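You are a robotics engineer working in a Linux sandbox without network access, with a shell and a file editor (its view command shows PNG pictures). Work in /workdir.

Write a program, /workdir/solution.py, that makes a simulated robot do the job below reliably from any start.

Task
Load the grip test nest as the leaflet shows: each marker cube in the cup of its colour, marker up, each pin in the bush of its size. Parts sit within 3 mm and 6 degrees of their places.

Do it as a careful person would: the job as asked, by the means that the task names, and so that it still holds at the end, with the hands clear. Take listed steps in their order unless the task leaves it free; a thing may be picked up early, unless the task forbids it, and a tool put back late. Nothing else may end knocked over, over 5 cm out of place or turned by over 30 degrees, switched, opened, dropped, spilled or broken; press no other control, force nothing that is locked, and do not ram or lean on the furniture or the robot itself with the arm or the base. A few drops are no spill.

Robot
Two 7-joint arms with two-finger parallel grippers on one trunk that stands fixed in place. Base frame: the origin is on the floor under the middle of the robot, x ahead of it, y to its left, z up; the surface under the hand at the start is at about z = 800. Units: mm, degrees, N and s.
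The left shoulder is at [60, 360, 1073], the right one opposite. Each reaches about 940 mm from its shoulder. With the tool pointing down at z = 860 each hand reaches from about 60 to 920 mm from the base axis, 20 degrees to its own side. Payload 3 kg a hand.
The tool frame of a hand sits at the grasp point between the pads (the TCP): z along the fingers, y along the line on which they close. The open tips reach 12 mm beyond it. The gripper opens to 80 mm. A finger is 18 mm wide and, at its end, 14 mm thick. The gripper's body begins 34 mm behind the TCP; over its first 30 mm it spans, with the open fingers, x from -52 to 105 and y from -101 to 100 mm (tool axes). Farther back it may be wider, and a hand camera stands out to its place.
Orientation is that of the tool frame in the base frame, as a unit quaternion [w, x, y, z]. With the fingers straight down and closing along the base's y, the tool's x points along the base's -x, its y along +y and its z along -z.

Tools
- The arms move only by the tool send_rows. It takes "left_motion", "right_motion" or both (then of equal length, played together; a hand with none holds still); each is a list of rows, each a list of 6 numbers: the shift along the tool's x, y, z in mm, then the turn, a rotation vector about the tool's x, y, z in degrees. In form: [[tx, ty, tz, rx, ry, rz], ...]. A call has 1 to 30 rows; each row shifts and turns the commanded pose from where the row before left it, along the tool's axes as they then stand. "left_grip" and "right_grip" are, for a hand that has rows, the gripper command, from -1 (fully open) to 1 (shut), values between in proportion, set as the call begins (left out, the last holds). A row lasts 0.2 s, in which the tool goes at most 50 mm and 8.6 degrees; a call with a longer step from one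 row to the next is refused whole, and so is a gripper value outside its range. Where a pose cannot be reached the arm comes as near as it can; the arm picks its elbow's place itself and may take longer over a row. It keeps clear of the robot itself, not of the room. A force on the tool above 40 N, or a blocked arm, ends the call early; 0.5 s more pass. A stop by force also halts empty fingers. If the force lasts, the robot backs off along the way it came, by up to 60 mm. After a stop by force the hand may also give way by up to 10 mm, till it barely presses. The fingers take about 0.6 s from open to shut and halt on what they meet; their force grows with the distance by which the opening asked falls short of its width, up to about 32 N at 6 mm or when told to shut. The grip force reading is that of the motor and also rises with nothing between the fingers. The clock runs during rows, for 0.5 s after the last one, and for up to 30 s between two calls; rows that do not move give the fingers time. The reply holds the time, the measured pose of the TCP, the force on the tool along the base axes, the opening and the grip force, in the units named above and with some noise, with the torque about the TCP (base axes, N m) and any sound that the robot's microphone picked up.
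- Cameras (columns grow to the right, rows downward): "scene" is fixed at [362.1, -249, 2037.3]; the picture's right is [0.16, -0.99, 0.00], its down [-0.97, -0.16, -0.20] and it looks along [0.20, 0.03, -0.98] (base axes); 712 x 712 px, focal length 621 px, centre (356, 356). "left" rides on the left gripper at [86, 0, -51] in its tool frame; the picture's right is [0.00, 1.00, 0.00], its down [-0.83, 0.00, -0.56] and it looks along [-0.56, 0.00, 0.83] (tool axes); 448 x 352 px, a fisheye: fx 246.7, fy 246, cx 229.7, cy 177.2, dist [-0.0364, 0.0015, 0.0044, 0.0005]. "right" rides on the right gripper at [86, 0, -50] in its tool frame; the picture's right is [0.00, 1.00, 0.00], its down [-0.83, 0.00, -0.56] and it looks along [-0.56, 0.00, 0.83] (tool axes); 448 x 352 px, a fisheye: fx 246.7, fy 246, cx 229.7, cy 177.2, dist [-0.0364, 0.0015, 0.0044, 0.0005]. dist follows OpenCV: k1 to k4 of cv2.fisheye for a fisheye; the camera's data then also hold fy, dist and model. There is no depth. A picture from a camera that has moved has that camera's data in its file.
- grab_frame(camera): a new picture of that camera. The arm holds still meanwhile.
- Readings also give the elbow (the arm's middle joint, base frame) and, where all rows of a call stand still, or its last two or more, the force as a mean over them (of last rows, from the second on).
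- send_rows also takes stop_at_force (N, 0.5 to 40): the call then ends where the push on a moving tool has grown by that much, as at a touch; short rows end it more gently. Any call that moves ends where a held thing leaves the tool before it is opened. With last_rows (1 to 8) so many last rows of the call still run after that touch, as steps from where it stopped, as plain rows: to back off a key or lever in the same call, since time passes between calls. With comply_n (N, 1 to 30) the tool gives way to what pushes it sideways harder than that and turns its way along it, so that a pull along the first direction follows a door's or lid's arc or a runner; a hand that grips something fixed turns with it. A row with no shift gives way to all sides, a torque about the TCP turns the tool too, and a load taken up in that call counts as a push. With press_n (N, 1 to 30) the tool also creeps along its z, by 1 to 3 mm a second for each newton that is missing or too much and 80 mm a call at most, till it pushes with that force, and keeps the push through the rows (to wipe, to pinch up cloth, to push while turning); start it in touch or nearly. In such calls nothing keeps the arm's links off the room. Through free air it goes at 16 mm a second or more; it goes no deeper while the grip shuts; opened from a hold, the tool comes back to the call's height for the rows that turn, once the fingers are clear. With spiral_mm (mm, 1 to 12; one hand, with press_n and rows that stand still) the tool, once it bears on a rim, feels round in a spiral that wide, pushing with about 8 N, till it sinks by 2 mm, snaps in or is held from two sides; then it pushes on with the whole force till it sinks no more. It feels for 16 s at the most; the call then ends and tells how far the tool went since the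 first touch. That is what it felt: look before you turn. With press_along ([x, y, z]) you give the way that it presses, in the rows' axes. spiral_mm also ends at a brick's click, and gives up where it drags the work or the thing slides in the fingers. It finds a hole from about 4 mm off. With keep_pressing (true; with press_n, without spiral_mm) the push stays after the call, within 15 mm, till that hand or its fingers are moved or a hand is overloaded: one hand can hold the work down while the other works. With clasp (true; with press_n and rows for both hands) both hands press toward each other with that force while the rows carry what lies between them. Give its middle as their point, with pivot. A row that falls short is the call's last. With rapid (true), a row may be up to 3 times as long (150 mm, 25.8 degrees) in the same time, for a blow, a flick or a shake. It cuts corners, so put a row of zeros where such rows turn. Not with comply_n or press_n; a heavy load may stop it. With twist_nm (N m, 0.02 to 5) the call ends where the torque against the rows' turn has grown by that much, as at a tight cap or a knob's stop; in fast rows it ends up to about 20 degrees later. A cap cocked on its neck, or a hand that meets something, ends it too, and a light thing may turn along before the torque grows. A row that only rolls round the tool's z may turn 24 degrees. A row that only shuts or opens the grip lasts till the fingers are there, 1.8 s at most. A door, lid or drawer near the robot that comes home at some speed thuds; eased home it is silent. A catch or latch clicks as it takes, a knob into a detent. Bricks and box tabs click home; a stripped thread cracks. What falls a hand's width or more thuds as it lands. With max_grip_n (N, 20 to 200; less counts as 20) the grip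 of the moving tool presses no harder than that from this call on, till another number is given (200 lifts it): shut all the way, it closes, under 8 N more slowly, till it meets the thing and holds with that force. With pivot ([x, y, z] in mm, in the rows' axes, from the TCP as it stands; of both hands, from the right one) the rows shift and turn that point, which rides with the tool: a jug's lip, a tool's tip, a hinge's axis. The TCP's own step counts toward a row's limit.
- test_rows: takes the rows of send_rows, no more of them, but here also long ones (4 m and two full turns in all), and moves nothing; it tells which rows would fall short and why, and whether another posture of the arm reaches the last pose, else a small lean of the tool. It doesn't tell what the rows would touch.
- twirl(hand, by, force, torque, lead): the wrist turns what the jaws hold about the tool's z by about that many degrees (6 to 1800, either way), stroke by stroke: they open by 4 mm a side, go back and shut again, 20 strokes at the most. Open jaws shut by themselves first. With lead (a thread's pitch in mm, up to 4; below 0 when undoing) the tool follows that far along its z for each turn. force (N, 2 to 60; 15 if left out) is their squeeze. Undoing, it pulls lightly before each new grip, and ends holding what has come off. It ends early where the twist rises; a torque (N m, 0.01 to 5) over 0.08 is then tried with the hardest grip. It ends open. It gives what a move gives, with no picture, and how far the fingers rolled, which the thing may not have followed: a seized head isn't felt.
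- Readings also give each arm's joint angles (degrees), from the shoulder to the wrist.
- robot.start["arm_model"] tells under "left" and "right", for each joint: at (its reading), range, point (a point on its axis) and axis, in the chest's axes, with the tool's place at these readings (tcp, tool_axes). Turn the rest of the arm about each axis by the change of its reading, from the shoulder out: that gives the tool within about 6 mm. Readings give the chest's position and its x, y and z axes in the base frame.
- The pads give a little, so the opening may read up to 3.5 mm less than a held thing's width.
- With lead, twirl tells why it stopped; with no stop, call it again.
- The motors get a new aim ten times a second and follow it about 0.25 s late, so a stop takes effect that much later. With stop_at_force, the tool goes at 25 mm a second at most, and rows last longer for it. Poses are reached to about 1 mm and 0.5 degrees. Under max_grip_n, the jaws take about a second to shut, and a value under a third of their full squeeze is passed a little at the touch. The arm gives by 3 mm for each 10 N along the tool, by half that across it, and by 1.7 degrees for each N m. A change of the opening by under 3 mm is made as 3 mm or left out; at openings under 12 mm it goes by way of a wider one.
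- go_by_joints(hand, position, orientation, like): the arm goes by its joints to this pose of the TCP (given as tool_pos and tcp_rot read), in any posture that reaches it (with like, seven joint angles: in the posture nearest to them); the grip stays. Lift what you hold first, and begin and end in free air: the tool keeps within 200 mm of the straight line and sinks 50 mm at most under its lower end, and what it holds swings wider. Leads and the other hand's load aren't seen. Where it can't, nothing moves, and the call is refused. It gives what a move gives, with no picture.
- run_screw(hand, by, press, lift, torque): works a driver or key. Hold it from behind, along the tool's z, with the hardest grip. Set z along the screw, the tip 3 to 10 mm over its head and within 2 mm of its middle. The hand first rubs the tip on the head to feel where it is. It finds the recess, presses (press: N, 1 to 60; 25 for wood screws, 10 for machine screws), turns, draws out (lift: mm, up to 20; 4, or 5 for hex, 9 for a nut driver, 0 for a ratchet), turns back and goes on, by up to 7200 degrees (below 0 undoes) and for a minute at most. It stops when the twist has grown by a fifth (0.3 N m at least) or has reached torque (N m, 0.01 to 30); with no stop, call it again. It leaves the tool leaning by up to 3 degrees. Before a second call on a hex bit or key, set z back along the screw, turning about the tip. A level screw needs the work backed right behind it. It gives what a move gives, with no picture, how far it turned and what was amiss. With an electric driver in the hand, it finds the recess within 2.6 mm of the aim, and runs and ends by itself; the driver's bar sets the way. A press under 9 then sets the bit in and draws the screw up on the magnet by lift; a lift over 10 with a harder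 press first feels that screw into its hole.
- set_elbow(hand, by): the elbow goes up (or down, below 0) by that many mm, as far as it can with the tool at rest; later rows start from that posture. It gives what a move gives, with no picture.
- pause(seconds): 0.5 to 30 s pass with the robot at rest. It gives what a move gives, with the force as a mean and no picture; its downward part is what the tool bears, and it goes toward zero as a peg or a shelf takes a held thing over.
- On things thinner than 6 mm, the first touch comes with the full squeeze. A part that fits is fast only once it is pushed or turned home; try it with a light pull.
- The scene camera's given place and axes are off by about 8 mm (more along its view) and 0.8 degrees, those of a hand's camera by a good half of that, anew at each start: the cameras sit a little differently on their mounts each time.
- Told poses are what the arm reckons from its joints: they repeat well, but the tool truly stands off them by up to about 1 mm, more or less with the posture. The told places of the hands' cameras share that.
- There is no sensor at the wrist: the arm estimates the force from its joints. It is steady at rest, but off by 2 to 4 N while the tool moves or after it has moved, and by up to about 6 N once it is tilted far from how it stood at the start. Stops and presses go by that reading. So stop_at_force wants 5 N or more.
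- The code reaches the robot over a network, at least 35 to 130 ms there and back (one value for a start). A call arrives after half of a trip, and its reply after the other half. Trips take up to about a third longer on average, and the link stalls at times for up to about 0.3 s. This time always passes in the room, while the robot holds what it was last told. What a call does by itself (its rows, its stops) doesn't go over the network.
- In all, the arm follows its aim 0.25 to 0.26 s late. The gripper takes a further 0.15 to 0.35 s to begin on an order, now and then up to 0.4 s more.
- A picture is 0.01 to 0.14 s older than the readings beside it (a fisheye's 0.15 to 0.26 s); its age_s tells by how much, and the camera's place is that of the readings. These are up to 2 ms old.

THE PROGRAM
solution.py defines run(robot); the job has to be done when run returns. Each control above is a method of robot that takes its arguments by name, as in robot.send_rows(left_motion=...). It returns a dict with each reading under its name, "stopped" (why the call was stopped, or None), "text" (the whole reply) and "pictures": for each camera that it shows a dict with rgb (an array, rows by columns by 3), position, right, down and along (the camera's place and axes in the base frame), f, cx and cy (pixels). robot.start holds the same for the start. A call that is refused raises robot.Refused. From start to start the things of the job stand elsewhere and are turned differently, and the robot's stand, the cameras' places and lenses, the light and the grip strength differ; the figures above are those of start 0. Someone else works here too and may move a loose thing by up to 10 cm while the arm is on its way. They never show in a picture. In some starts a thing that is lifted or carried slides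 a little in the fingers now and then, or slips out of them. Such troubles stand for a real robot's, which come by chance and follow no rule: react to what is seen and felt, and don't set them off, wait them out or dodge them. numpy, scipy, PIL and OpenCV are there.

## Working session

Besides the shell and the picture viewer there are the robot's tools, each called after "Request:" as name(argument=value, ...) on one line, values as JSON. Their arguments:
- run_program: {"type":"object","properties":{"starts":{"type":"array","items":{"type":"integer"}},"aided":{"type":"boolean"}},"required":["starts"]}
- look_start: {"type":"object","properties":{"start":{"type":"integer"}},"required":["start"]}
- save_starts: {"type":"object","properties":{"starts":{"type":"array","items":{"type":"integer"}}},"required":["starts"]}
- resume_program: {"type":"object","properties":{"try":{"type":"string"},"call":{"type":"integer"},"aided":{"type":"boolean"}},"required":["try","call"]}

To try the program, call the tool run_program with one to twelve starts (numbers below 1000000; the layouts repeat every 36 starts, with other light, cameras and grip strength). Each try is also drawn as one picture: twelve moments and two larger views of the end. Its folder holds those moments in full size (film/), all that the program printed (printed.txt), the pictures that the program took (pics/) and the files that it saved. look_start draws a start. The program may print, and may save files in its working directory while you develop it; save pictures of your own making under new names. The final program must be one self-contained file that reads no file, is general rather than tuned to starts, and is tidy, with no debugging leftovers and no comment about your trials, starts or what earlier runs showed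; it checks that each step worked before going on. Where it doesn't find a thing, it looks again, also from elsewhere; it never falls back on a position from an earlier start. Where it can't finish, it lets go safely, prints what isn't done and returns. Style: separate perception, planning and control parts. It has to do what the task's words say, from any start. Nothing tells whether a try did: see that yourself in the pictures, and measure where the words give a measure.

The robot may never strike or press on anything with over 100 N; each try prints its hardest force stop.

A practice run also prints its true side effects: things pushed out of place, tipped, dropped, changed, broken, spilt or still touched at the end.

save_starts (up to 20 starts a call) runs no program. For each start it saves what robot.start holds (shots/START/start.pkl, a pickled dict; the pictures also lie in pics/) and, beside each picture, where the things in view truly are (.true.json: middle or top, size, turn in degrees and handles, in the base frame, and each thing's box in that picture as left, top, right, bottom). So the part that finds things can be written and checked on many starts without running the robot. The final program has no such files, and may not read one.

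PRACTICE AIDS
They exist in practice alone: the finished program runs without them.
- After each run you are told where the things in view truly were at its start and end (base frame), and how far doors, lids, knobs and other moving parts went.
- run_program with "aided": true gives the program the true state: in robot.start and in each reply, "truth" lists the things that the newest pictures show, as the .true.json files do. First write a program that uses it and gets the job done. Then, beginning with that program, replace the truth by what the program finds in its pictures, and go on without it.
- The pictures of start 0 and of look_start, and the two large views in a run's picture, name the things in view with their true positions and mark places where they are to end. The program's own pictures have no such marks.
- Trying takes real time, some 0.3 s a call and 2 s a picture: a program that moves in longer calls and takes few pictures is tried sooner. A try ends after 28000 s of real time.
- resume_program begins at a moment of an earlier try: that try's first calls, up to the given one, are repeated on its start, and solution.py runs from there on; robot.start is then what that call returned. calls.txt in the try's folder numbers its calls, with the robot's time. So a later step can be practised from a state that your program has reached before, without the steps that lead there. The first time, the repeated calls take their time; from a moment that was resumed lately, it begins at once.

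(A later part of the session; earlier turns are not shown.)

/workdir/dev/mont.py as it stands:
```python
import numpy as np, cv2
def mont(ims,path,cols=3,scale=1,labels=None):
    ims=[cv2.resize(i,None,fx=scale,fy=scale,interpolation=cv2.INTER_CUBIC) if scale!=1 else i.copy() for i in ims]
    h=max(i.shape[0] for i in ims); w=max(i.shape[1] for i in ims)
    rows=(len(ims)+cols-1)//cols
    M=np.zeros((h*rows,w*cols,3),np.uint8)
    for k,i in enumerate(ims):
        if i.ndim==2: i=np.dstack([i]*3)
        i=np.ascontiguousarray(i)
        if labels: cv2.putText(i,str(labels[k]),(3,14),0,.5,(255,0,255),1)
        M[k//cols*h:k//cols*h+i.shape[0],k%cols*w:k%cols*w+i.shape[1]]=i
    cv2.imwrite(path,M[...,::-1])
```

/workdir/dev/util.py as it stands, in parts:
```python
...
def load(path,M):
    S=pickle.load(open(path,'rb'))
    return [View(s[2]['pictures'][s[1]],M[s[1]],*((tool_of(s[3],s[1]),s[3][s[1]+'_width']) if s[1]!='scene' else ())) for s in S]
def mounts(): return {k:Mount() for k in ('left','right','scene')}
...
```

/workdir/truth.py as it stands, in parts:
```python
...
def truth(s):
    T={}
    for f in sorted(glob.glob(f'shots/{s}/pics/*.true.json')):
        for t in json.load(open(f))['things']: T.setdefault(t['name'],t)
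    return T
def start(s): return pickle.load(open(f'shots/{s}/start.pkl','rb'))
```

```bash
cd /workdir && cat dev/util.py dev/xlib.py dev/kin1.py dev/t_detect.py truth.py; cat solution.py
```

```text
import sys,pickle; sys.path.insert(0,'/workdir'); sys.path.insert(0,'/workdir/dev')
from core import *
from mont import mont
from truth import truth,start
np.set_printoptions(suppress=True,precision=2,linewidth=160)
def tool_of(r,h):
    q=r[h+'_tcp_rot']; return pose(r[h+'_tool_pos'],Rotation.from_quat([*q[1:],q[0]]).as_matrix())
def load(path,M):
    S=pickle.load(open(path,'rb'))
    return [View(s[2]['pictures'][s[1]],M[s[1]],*((tool_of(s[3],s[1]),s[3][s[1]+'_width']) if s[1]!='scene' else ())) for s in S]
def mounts(): return {k:Mount() for k in ('left','right','scene')}
def draw(view,items,others=Boxes(),k=2,crop=None):
    im=cv2.resize(view.rgb,None,fx=k,fy=k,interpolation=cv2.INTER_CUBIC); allp=[]
    for t,p in items:
        rest=Boxes.join(u.solid.placed(q) for u,q in items if u is not t)
        g=visible_edges(t,p,view,others+rest); m=match_edges(view,g,1.5)
        for q in view.project(g.points): cv2.circle(im,tuple(((q+.5)*k-.5).round().astype(int).tolist()),1,(255,0,255),-1); allp.append(q)
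        for q in m.pixels: cv2.circle(im,tuple(((q+.5)*k-.5).round().astype(int).tolist()),1,(0,255,255),-1)
    if crop and allp:
        c=(np.mean(allp,0)*k).astype(int); x=int(np.clip(c[0]-crop//2,0,im.shape[1]-crop)); y=int(np.clip(c[1]-crop//2,0,im.shape[0]-crop)); im=im[y:y+crop,x:x+crop]
    return im
def desc(T): return '%s yaw %.2f tilt %.2f'%(pos(T),yaw_of(T),angle_between(rot(T)[:,2],Z))
import numpy as np, pickle, time
from scipy.spatial.transform import Rotation as Rot
def qR(q): return Rot.from_quat([q[1],q[2],q[3],q[0]]).as_matrix()
DOWN=np.diag([-1.,1,-1])
def ori(yaw=0,pitch=0,roll=0):
    return Rot.from_euler('z',yaw,degrees=True).as_matrix()@DOWN@Rot.from_euler('yx',[pitch,roll],degrees=True).as_matrix()
class X:
    def __init__(s,robot): s.r=robot; s.last=robot.start; s.shots=[]
    def pose(s,h): return np.array(s.last[h+'_tool_pos'],float), qR(s.last[h+'_tcp_rot'])
    def rows(s,h,p,R,step=40,astep=8):
        p0,R0=s.pose(h); p=np.array(p,float)
        rv=Rot.from_matrix(R0.T@R).as_rotvec()
        n=int(max(1,np.ceil(np.linalg.norm(p-p0)/step),np.ceil(np.degrees(np.linalg.norm(rv))/astep)))
        out=[]
        for i in range(n):
            Ri=R0@Rot.from_rotvec(rv*i/n).as_matrix()
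            out.append([float(v) for v in np.r_[Ri.T@(p-p0)/n,np.degrees(rv)/n]])
        return out
    def move(s,h,p,R,step=40,**k):
        rows=s.rows(h,p,R,step)+[[0]*6]
        for i in range(0,len(rows),30):
            s.last=s.r.send_rows(**{h+'_motion':rows[i:i+30]},**k)
        p1,R1=s.pose(h)
        print('move',h,np.round(p,1),'err',np.round(p1-p,2),np.round(np.degrees(Rot.from_matrix(R.T@R1).as_rotvec()),2),s.last['stopped'],list(s.last['pictures']),s.last['clock'],s.last[h+'_ft_force'],s.last[h+'_joint angles'])
    def look(s,h,tag=''):
        r=s.r.grab_frame(camera=h)
        s.shots.append((tag,h,r,dict(s.last,pictures=None)))
        return r
    def view(s,h,target,R,dist,tag=''):
        cam=np.array(target,float)-dist*(R@np.array([-.56,0,.83]))
        s.move(h,cam-R@np.array([86,0,-50.5]),R)
        return s.look(h,tag)
import sys; sys.path.insert(0,'dev'); sys.path.insert(0,'.')
from xlib import *
np.set_printoptions(suppress=True,precision=1,linewidth=150)
LIM=np.array([[-164.0, 164.0], [-99.0, 99.0], [-164.0, 164.0], [6.0, 174.0], [-164.0, 164.0], [-33.0, 179.0], [-209.0, 119.0]])
def rot(ax,a): return Rot.from_euler(ax,np.atleast_1d(a)[:,None]).as_matrix()
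def ik(p,R,S=np.array([60,-360,1073.])):
    q7=np.radians(np.arange(-209,119,2.)); out=[]
    R6=R@rot('z',-q7); W=p-R6@[-88,0,207]; v=W-S; d=np.linalg.norm(v,axis=1)
    a,b=np.hypot(82.5,316),np.hypot(82.5,384)
    with np.errstate(invalid='ignore'):
      q4=np.radians(26.76)+np.arccos((d*d-a*a-b*b)/(2*a*b)); ok=np.isfinite(q4); q4[~ok]=1
      v4=rot('y',-q4)@[82.5,0,316]+[-82.5,0,384]; v6=np.einsum('nij,ni->nj',R6,v)
      for s in (1,-1):
        q6=-np.arctan2(v6[:,0],v6[:,2])+s*np.arccos(v4[:,2]/np.hypot(v6[:,0],v6[:,2])); k=ok&np.isfinite(q6); q6[~k]=0
        u=np.einsum('nij,nj->ni',rot('y',q6),v6); q5=np.arctan2(v4[:,1],v4[:,0])-np.arctan2(u[:,1],u[:,0])
        R3=R6@rot('y',-q6)@rot('z',-q5)@rot('y',-q4)
        e=Rot.from_matrix(R3).as_euler('ZYZ')
        q=np.degrees(np.c_[e,q4,q5,q6,q7]); q[:,:6]=(q[:,:6]+180)%360-180
        E=S+R3@[82.5,0,316]
        m=np.minimum(q-LIM[:,0],LIM[:,1]-q).min(1)
        out.append(np.c_[q,d,E[:,2],m][k&(m>0)])
    return np.vstack(out)
if __name__=='__main__':
  print(ik(np.array([757,3,837.]),ori(-7))[::6])
  for p in ([846,-795,830],[797,-845,830],[747,-895,830],[797,-745,830]):
    for pit in (20,30,40,45,50,55,60):
      s=ik(np.array(p,float),ori(177,pit))
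      if len(s):
        sc=np.minimum(s[:,9],s[:,3]-27)
        print(p,pit,s[sc.argmax()])
from util import *
import time
for s in range(36):
    S=start(s); T=truth(s); out=[]
    V={cam:View(S['pictures'][cam],Mount(),*((tool_of(S,cam),) if cam!='scene' else ())) for cam in ('right','left','scene')}
    t=T['grip test nest']; tp=flat(*t['centre'][:2],800,t['yaw']); n=Nest(); t0=time.time()
    for cam in ('right','scene'):
        g=nest_guess(V[cam],n); f=fit(n,g,[V[cam]],Boxes(),UPRIGHT if cam!='scene' else ON_LEVEL); out.append('N%s %.0f/%.0f>%.0f/%.0f %.2f'%(cam[0],*apart(g,tp),*apart(f.pose,tp),merit(f)))
    for cam in V:
        out.append(cam[0]+':'+''.join(c[0] if level_markers(V[cam],Cube(c).marker,846) else '-' for c in MARKERS)+('B' if level_markers(V[cam],BenchMarker.marker,800) else '-'))
    b=PinBlock(); pins=[Pin(k) for k in PIN_RADII]; G=Group([(b,np.eye(4))]+[(p,b.slot(p)) for p in pins])
    c=np.mean([T[k+' pin']['centre'] for k in ('copper','brass')],0); tp=flat(c[0],c[1],800,T['copper pin']['yaw'])
    for cam in ('left','scene'):
        gs=block_guesses(V[cam],b,pins); f=best_fit(G,gs,[V[cam]],Boxes(),ON_LEVEL)
        out.append('P%s %d '%(cam[0],len(gs))+('%.0f/%.0f %.2f'%(*apart(f.pose,tp),merit(f)) if f else '-'))
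    print(s,' | '.join(out),'%.1fs'%(time.time()-t0))
import json,glob,pickle
def truth(s):
    T={}
    for f in sorted(glob.glob(f'shots/{s}/pics/*.true.json')):
        for t in json.load(open(f))['things']: T.setdefault(t['name'],t)
    return T
def start(s): return pickle.load(open(f'shots/{s}/start.pkl','rb'))
import numpy as np, pickle, time
from scipy.spatial.transform import Rotation as Rot
def qR(q): return Rot.from_quat([q[1],q[2],q[3],q[0]]).as_matrix()
DOWN=np.diag([-1.,1,-1])
def ori(yaw=0,pitch=0,roll=0):
    return Rot.from_euler('z',yaw,degrees=True).as_matrix()@DOWN@Rot.from_euler('yx',[pitch,roll],degrees=True).as_matrix()
class X:
    def __init__(s,robot): s.r=robot; s.last=robot.start; s.shots=[]
    def pose(s,h): return np.array(s.last[h+'_tool_pos'],float), qR(s.last[h+'_tcp_rot'])
    def rows(s,h,p,R,step=40,astep=8):
        p0,R0=s.pose(h); p=np.array(p,float)
        rv=Rot.from_matrix(R0.T@R).as_rotvec()
        n=int(max(1,np.ceil(np.linalg.norm(p-p0)/step),np.ceil(np.degrees(np.linalg.norm(rv))/astep)))
        out=[]
        for i in range(n):
            Ri=R0@Rot.from_rotvec(rv*i/n).as_matrix()
            out.append([float(v) for v in np.r_[Ri.T@(p-p0)/n,np.degrees(rv)/n]])
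        return out
    def move(s,h,p,R,step=40,**k):
        rows=s.rows(h,p,R,step)+[[0]*6]
        for i in range(0,len(rows),30):
            s.last=s.r.send_rows(**{h+'_motion':rows[i:i+30]},**k)
        p1,R1=s.pose(h)
        print('move',h,np.round(p,1),'err',np.round(p1-p,2),np.round(np.degrees(Rot.from_matrix(R.T@R1).as_rotvec()),2),s.last['stopped'],list(s.last['pictures']),s.last['clock'],s.last[h+'_ft_force'],s.last[h+'_joint angles'])
    def look(s,h,tag=''):
        r=s.r.grab_frame(camera=h)
        s.shots.append((tag,h,r,dict(s.last,pictures=None)))
        return r
    def view(s,h,target,R,dist,tag=''):
        cam=np.array(target,float)-dist*(R@np.array([-.56,0,.83]))
        s.move(h,cam-R@np.array([86,0,-50.5]),R)
        return s.look(h,tag)
def run(robot):
    x=X(robot)
    # reach tests
    for yaw,pitch,p in [(180,40,[846,-795,830]),(180,45,[846,-795,830]),(180,50,[846,-795,830]),(180,55,[846,-795,830]),(180,55,[857,-795,825]),(180,60,[846,-795,830]),(0,0,[850,-360,860]),(0,0,[860,-360,860]),(0,0,[865,-360,860]),(0,0,[870,-360,860])]:
        p0,R0=x.pose('right'); rows=[]
        if yaw:
            rows=[[0,0,0,0,0,-90],[0,0,0,0,0,-90]]; R0=ori(180)
        R=ori(yaw,pitch)
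        rows.append([float(v) for v in np.r_[R0.T@(np.array(p)-p0),np.degrees(Rot.from_matrix(R0.T@R).as_rotvec())]])
        r=robot.test_rows(right_motion=rows)
        print(yaw,pitch,p,r['text'],list(r))
    x.move('right',[520,-140,1000],ori(0))
    x.view('left',[520,-140,1050],ori(-90,-56),330,'g')
    for yaw in (45,90,135,180):
        x.move('right',[520,-140,1000],ori(yaw)); x.look('left','g')
    x.move('right',[520,-140,1000],ori(90))
    x.view('left',[520,-140,1000],ori(-90,-56),220,'g')
    for g in (-.25,.4,1):
        x.last=robot.send_rows(right_motion=[[0]*6]*6,right_grip=g); print(g,x.last['right_width'],x.last['right_gripper_force']); x.look('left','g'); x.look('right','own')
    x.last=robot.send_rows(right_motion=[[0]*6]*6,right_grip=-1)
    x.move('right',[520,-140,1000],ori(50)); x.look('left','g')
    x.move('right',[520,-140,1000],ori(0)); x.look('left','g')
    x.move('left',[450,500,1100],ori(0))
    # grips
    T={t['name']:t for t in robot.start['truth']}
    c=np.array(T['orange marker cube']['centre']); yaw=T['orange marker cube']['yaw']+90
    x.move('right',c+[0,0,100],ori(yaw),right_grip=-.2); x.look('right','pre')
    x.move('right',c+[0,0,10],ori(yaw),stop_at_force=8); x.look('right','at')
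    x.last=robot.send_rows(right_motion=[[0]*6]*6,right_grip=1); print(x.last['text']); x.look('right','held')
    x.move('right',c+[0,0,60],ori(yaw)); x.look('right','held')
    x.move('right',c+[0,0,0],ori(yaw),stop_at_force=6); print(x.last['text'])
    x.last=robot.send_rows(right_motion=[[0]*6]*6,right_grip=-.2)
    x.move('right',c+[0,0,100],ori(yaw))
    x.move('right',[450,-500,1100],ori(0))
    x.look('scene','s')
    for name,pitch in (('copper pin',-12),('steel pin',-12)):
        c=np.array(T[name]['centre']); yaw=T[name]['yaw']+90
        R=ori(yaw,pitch)
        x.move('left',c+[0,0,90],R,left_grip=.1); x.look('left','pre')
        x.move('left',c+[0,0,20],R,stop_at_force=8); x.look('left','at')
        x.last=robot.send_rows(left_motion=[[0]*6]*6,left_grip=1); print(x.last['text']); x.look('left','held')
        x.move('left',c+[0,0,90],R); x.look('left','held')
        sp=np.array([480,60 if name[0]=='c' else 120,0])
        x.move('left',sp+[0,0,925],R); x.look('left','held')
        x.move('left',sp+[0,0,860],R); x.look('left','held')
        x.move('left',sp+[0,0,845],R,stop_at_force=5); print(x.last['text']);x.look('left','down')
        x.last=robot.send_rows(left_motion=[[0]*6]*6,left_grip=.1)
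        x.move('left',sp+[0,0,925],R); x.look('left','after')
    pickle.dump(x.shots,open('shots.pkl','wb'))
```

View /workdir/start0/pics/000_scene.png

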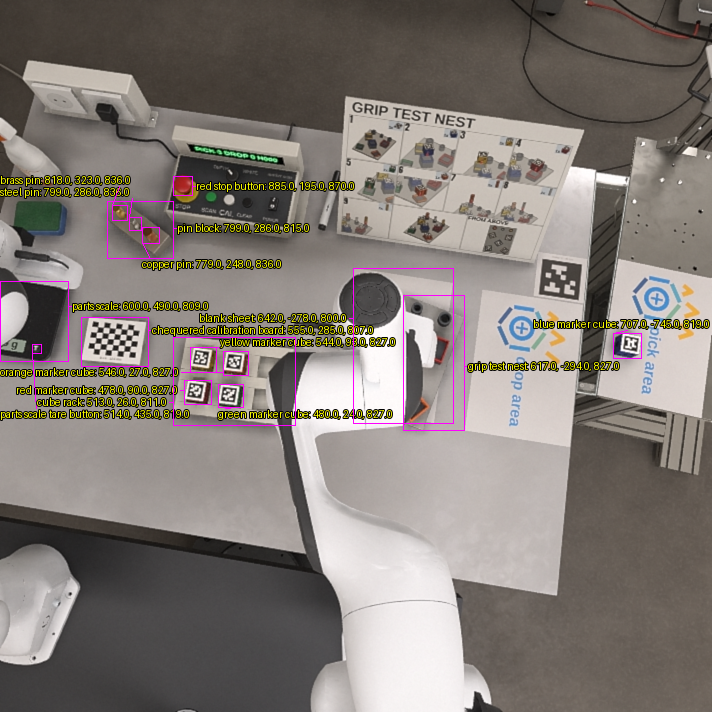

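```bash
cd /workdir && ls v | head -80; python3 - <<'E'
import sys; sys.path.insert(0,'dev')
from util import *
for s in range(36):
    T=truth(s); S=start(s)
    f=lambda n:('%4.0f %4.0f %4.0f'%(*T[n]['centre'][:2],T[n]['yaw'])) if n in T else '      -       '
    print(s,'N',f('grip test nest'),'| R',f('cube rack'),'| B',f('pin block'),'| blue',f('blue marker cube'),'| stop',f('red stop button'),'| L',np.round(S['left_tool_pos']),'R',np.round(S['right_tool_pos']))
print(list(truth(0)))
print(truth(0)['grip test nest'])
E
```

```text
a.png
b.png
leaf.png
m0.png
m1.png
m2.png
m3.png
m4.png
m5.png
m6.png
m7.png
m8.pngTraceback (most recent call last):
  File "<stdin>", line 6, in <module>
  File "<stdin>", line 5, in <lambda>
KeyError: 'yaw'
```

View /workdir/start0/pics/000_right.png

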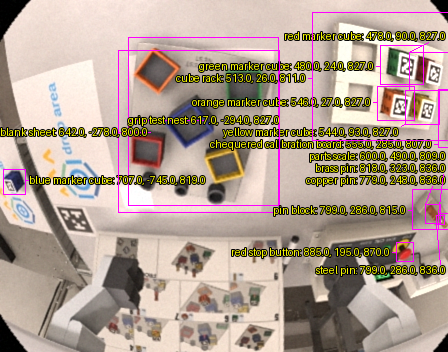

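View /workdir/start0/pics/000_left.png

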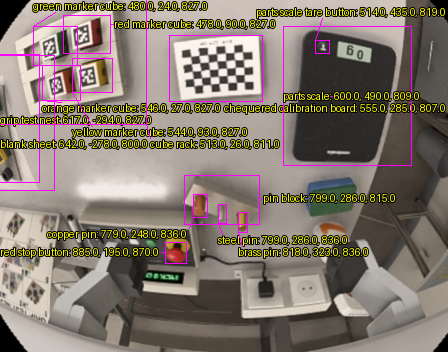

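```bash
cd /workdir && python3 - <<'E'
import sys; sys.path.insert(0,'dev')
from util import *
for s in range(36):
    T=truth(s); S=start(s)
    f=lambda n:('%4.0f %4.0f %4.0f'%(*T[n]['centre'][:2],T[n].get('yaw',0))) if n in T else '      -       '
    print('%2d'%s,'N',f('grip test nest'),'| R',f('cube rack'),'| B',f('steel pin'),'| blue',f('blue marker cube'),'| stop',f('red stop button')[:9],'| L',np.round(S['left_tool_pos']).astype(int),'R',np.round(S['right_tool_pos']).astype(int))
for k,v in truth(0).items(): print(k,{a:b for a,b in v.items() if a not in('name','box')})
E
```

```text
 0 N  617 -294 -102 | R  513   26  -88 | B  799  286 -118 | blue  707 -745  -93 | stop  885  195 | L [ 586  305 1119] R [ 554 -233 1105]
 1 N  709 -395 -106 | R  682  -49  -96 | B  741  154  -54 | blue  757 -845  -93 | stop       -   | L [ 497  163 1133] R [ 574 -395 1055]
 2 N  718 -291  -81 | R  619   31  -68 | B  793  292  -82 | blue  807 -745  -93 | stop       -   | L [ 533  265 1102] R [ 577 -240 1070]
 3 N  650 -341  -61 | R  633    0 -112 | B  753  240  -89 | blue  757 -795  -93 | stop       -   | L [ 521  202 1147] R [ 598 -336 1101]
 4 N  672 -239 -107 | R  578   40 -107 | B  820  259 -117 | blue  757 -745  -93 | stop       -   | L [ 470  254 1124] R [ 494 -217 1143]
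 5 N  667 -203  -82 | R  761   86  -85 | B  755  326 -115 | blue  757 -695  -93 | stop  935  245 | L [ 600  287 1097] R [ 604 -174 1137]
 6 N  653 -266  -70 | R  729   56  -73 | B  793  270  -92 | blue  757 -745  -93 | stop       -   | L [ 519  305 1086] R [ 518 -212 1130]
 7 N  710 -293 -100 | R  680   41  -98 | B  731  289 -120 | blue  757 -745  -93 | stop  935  195 | L [ 535  265 1062] R [ 565 -221 1141]
 8 N  715 -213  -92 | R  710  103 -108 | B  848  370  -83 | blue  757 -695  -93 | stop       -   | L [ 326  684 1053] R [ 611 -108 1064]
 9 N  607 -242 -116 | R  708   85  -96 | B  703  307  -74 | blue  707 -745  -93 | stop       -   | L [ 576  321 1116] R [ 567 -152 1108]
10 N  756 -330  -89 | R  644  -90  -81 | B  825  203  -95 | blue  807 -795  -93 | stop       -   | L [ 491  175 1106] R [ 447 -262 1049]
11 N  733 -293  -84 | R  665   20  -66 | B  825  303 -112 | blue  807 -745  -93 | stop       -   | L [ 603  249 1136] R [ 520 -205 1103]
12 N  628 -393 -109 | R  642  -58  -88 | B  747  184 -112 | blue  707 -845  -93 | stop  885   95 | L [ 523  106 1063] R [ 530 -266 1085]
13 N  623 -336  -86 | R  619  -69  -83 | B  815  198 -113 | blue  707 -845  -93 | stop  885   95 | L [ 620  170 1109] R [ 490 -285 1131]
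14 N  702 -311  -66 | R  691   17 -100 | B  730  259 -127 | blue  757 -795  -93 | stop       -   | L [ 505  232 1139] R [ 536 -194 1125]
15 N  642 -257  -70 | R  528   58  -79 | B  816  306 -122 | blue  707 -745  -93 | stop       -   | L [ 476  273 1104] R [ 529 -156 1054]
16 N  744 -382 -119 | R  605  -87  -95 | B  819  212  -78 | blue  807 -845  -93 | stop  985   95 | L [ 612  140 1051] R [ 590 -258 1094]
17 N  639 -333  -76 | R       -        | B  781   79  -87 | blue  707 -845  -93 | stop  885   95 | L [ 613  177 1062] R [ 593 -364 1105]
18 N  648 -411 -112 | R  701  -95 -101 | B  778  114 -100 | blue  707 -895  -93 | stop  885   45 | L [ 562  109 1138] R [ 582 -359 1112]
19 N  665 -198  -97 | R  644   47  -92 | B  798  309  -97 | blue  757 -695  -93 | stop       -   | L [ 535  334 1110] R [ 583 -146 1110]
20 N  738 -335  -89 | R  609  -80 -112 | B  828  214  -62 | blue  807 -795  -93 | stop       -   | L [ 528  169 1134] R [ 532 -305 1092]
21 N  772 -313  -88 | R  764  -16  -85 | B  772  226 -104 | blue  807 -795  -93 | stop       -   | L [ 553  279 1061] R [ 482 -247 1071]
22 N  667 -365  -95 | R       -        | B  757  221  -91 | blue  707 -845  -93 | stop  885   95 | L [ 581  211 1069] R [ 521 -264 1115]
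23 N  695 -364  -99 | R  759  -87  -80 | B  804  189 -106 | blue  757 -845  -93 | stop  935   95 | L [ 574  187 1081] R [ 580 -291 1104]
24 N  651 -261  -85 | R  557    1  -63 | B  788  333  -67 | blue  707 -745  -93 | stop       -   | L [ 521  305 1140] R [ 514 -226 1131]
25 N  603 -403 -111 | R  639  -97 -107 | B  768  188  -87 | blue  707 -895  -93 | stop  885   45 | L [ 566  131 1073] R [ 547 -353 1092]
26 N  698 -257 -108 | R  628   86  -76 | B  819  381  -95 | blue  757 -695  -93 | stop       -   | L [ 488  289 1101] R [ 605 -231 1148]
27 N  656 -322  -84 | R  678    1 -125 | B  788  271 -109 | blue  707 -795  -93 | stop  885  145 | L [ 600  212 1121] R [ 638 -204 1140]
28 N  644 -294 -104 | R  605   68  -87 | B  734  273  -71 | blue  707 -745  -93 | stop  885  195 | L [ 611  275 1052] R [ 499 -145 1070]
29 N  739 -289 -116 | R  664   18  -63 | B  839  243 -109 | blue  807 -795  -93 | stop       -   | L [ 554  234 1142] R [ 624 -312 1099]
30 N  778 -338 -105 | R  724    7  -97 | B  838  262 -104 | blue  857 -795  -93 | stop       -   | L [ 608  184 1137] R [ 508 -251 1053]
31 N  655 -428  -90 | R  550 -110 -124 | B  762  163  -92 | blue  757 -895  -93 | stop       -   | L [ 615  190 1134] R [ 517 -276 1072]
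32 N  601 -349 -101 | R  588  -66  -72 | B  780  160  -85 | blue  707 -845  -93 | stop  885   95 | L [ 506  104 1107] R [ 495 -296 1102]
33 N  651 -298  -73 | R  696  -34  -91 | B  742  273  -57 | blue  707 -745  -93 | stop  885  195 | L [ 561  229 1151] R [ 544 -207 1133]
34 N  587 -438 -112 | R       -        | B  672  165  -79 | blue  707 -895  -93 | stop  885   45 | L [ 667  172 1088] R [ 570 -313 1112]
35 N  699 -295 -118 | R  703   -5  -98 | B  841  270  -63 | blue  807 -795  -93 | stop       -   | L [ 492  205 1126] R [ 584 -240 1128]
grip test nest {'centre': [617.0, -294.0, 827.0], 'size': [196.0, 250.0, 54.0], 'yaw': -102.0, 'tilt': 0, 'foot_top_z': [800.0, 854.0]}
blue marker cube {'centre': [707.0, -745.0, 819.0], 'size': [38.0, 38.0, 38.0], 'yaw': -93.0, 'tilt': 0, 'foot_top_z': [800.0, 838.0]}
green marker cube {'centre': [480.0, 24.0, 827.0], 'size': [38.0, 38.0, 38.0], 'yaw': -88.0, 'tilt': 0, 'foot_top_z': [808.0, 846.0]}
orange marker cube {'centre': [546.0, 27.0, 827.0], 'size': [38.0, 38.0, 38.0], 'yaw': -88.0, 'tilt': 0, 'foot_top_z': [808.0, 846.0]}
red marker cube {'centre': [478.0, 90.0, 827.0], 'size': [38.0, 38.0, 38.0], 'yaw': -89.0, 'tilt': 0, 'foot_top_z': [808.0, 846.0]}
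yellow marker cube {'centre': [544.0, 93.0, 827.0], 'size': [38.0, 38.0, 38.0], 'yaw': -89.0, 'tilt': 0, 'foot_top_z': [808.0, 846.0]}
copper pin {'centre': [779.0, 248.0, 836.0], 'size': [21.0, 21.0, 60.0], 'yaw': -118.0, 'tilt': 0, 'foot_top_z': [806.0, 866.0]}
steel pin {'centre': [799.0, 286.0, 836.0], 'size': [13.0, 13.0, 60.0], 'yaw': -118.0, 'tilt': 0, 'foot_top_z': [806.0, 866.0]}
brass pin {'centre': [818.0, 323.0, 836.0], 'size': [17.0, 17.0, 60.0], 'yaw': -118.0, 'tilt': 0, 'foot_top_z': [806.0, 866.0]}
chequered calibration board {'centre': [555.0, 285.0, 807.0], 'size': [120.0, 90.0, 15.0], 'yaw': -86.0, 'tilt': 0, 'foot_top_z': [800.0, 815.0]}
blank sheet {'centre': [642.0, -278.0, 800.0], 'corners': [[790.0, -383.0, 800.0], [790.0, -173.0, 800.0], [493.0, -173.0, 800.0], [493.0, -383.0, 800.0]], 'top_z': 801.0, 'own_corners': [[493.0, -173.0, 800.0], [493.0, -383.0, 800.0], [790.0, -383.0, 800.0], [790.0, -173.0, 800.0]], 'lies_open': 1.0}
parts scale tare button {'centre': [514.0, 435.0, 819.0], 'handles': [[514.0, 435.0, 821.0]], 'moves': 'slides', 'axis': [0.0, 0.0, -1.0], 'now': -0.0, 'shut_open': [0.0, 2.0]}
parts scale {'centre': [600.0, 490.0, 809.0], 'size': [170.0, 220.0, 18.0], 'yaw': -90.0, 'tilt': 0, 'foot_top_z': [800.0, 818.0]}
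pin block {'centre': [799.0, 286.0, 815.0], 'size': [130.0, 50.0, 30.0], 'yaw': -118.0, 'tilt': 0, 'foot_top_z': [800.0, 830.0]}
cube rack {'centre': [513.0, 26.0, 811.0], 'size': [220.0, 154.0, 22.0], 'yaw': -88.0, 'tilt': 0, 'foot_top_z': [800.0, 822.0]}
red stop button {'centre': [885.0, 195.0, 870.0], 'handles': [[885.0, 195.0, 879.0]], 'moves': 'slides', 'axis': [0.0, 0.0, -1.0], 'now': 0.0, 'shut_open': [0.0, 8.0]}
```

View /workdir/v/leaf.png

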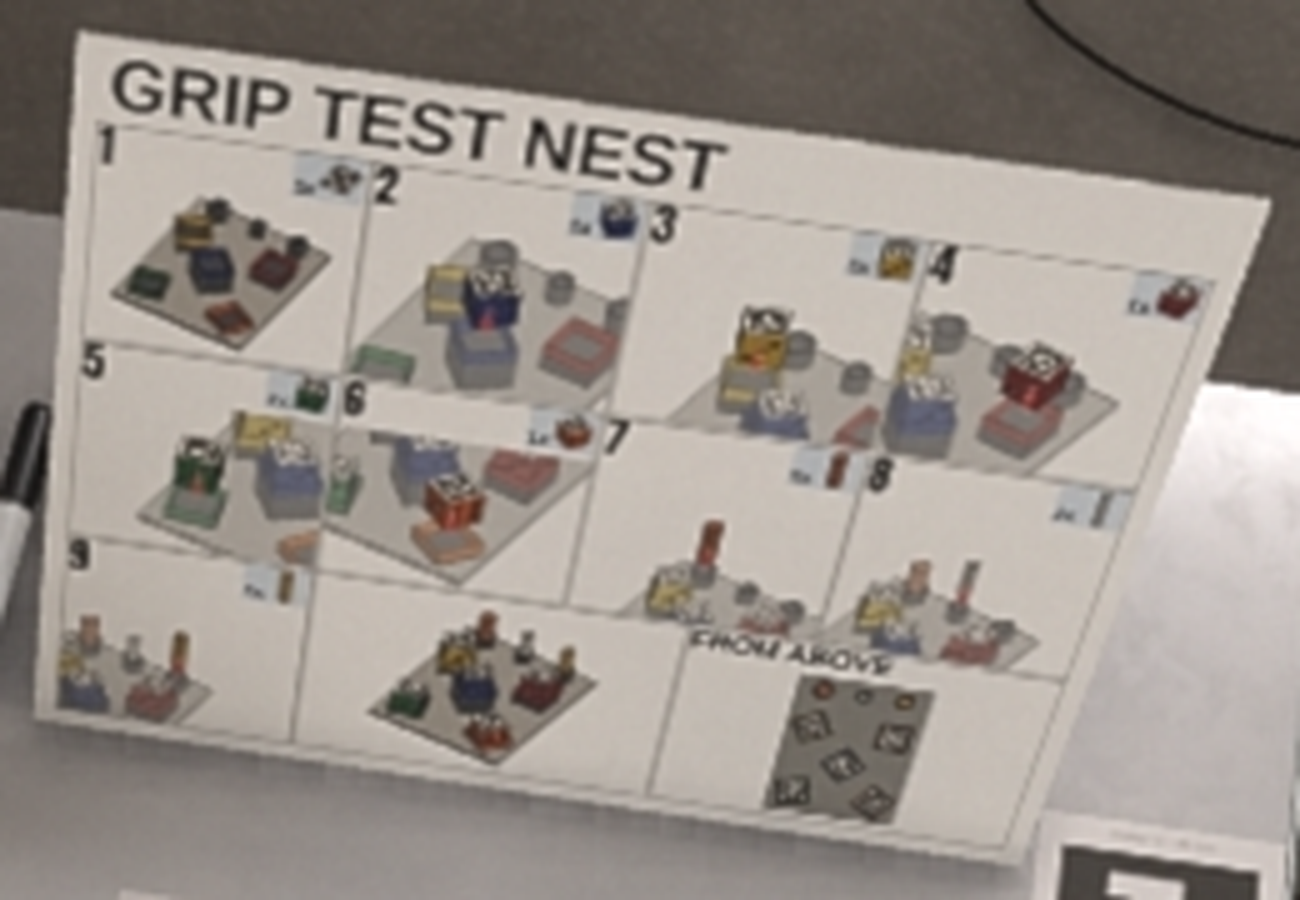

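```bash
cd /workdir && cat dev/mont.py; cat > dev/furn.py <<'E'
from util import *
M=mounts(); M['right'].offset=pickle.load(open('dev/m0.pkl','rb'))
V=load('runs/004_start0/shots.pkl',M)
S=pickle.load(open('runs/004_start0/shots.pkl','rb'))
print([(i,s[0],s[1]) for i,s in enumerate(S)])
mont([v.rgb for v in V],'v/a.png',6,0.6,[str(i) for i in range(len(V))])
E
python3 dev/furn.py
```

```text
import numpy as np, cv2
def mont(ims,path,cols=3,scale=1,labels=None):
    ims=[cv2.resize(i,None,fx=scale,fy=scale,interpolation=cv2.INTER_CUBIC) if scale!=1 else i.copy() for i in ims]
    h=max(i.shape[0] for i in ims); w=max(i.shape[1] for i in ims)
    rows=(len(ims)+cols-1)//cols
    M=np.zeros((h*rows,w*cols,3),np.uint8)
    for k,i in enumerate(ims):
        if i.ndim==2: i=np.dstack([i]*3)
        i=np.ascontiguousarray(i)
        if labels: cv2.putText(i,str(labels[k]),(3,14),0,.5,(255,0,255),1)
        M[k//cols*h:k//cols*h+i.shape[0],k%cols*w:k%cols*w+i.shape[1]]=i
    cv2.imwrite(path,M[...,::-1])
[(0, 'nest', 'right'), (1, 'nest', 'right'), (2, 'nest', 'right'), (3, 'nest', 'right'), (4, 'nest', 'right'), (5, 'nest', 'right'), (6, 'nest', 'right'), (7, 'nestc', 'right'), (8, 'nestc', 'right'), (9, 'nestc', 'right'), (10, 'nestc', 'right'), (11, 'nestc', 'right'), (12, 'nestc', 'right'), (13, 'nestc', 'right'), (14, 'nestc', 'right'), (15, 'nestc', 'right'), (16, 'nestc', 'right'), (17, 'nestc', 'right'), (18, 'nestc', 'right'), (19, 'nestc', 'right'), (20, 'nestc', 'right'), (21, 'nestc', 'right'), (22, 'nestc', 'right'), (23, 'nestc', 'right'), (24, 'nestc', 'right'), (25, 'leaf', 'right'), (26, 'leaf', 'right'), (27, 'leaf', 'right'), (28, 'leaf', 'right'), (29, 'leaf', 'right'), (30, 'leaf', 'right'), (31, 'rack', 'right'), (32, 'rack', 'right'), (33, 'rack', 'right'),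 (34, 'rack', 'right'), (35, 'pins', 'left'), (36, 'pins', 'left'), (37, 'pins', 'left'), (38, 'pins', 'left'), (39, 'pins', 'left'), (40, 's', 'scene')]
```

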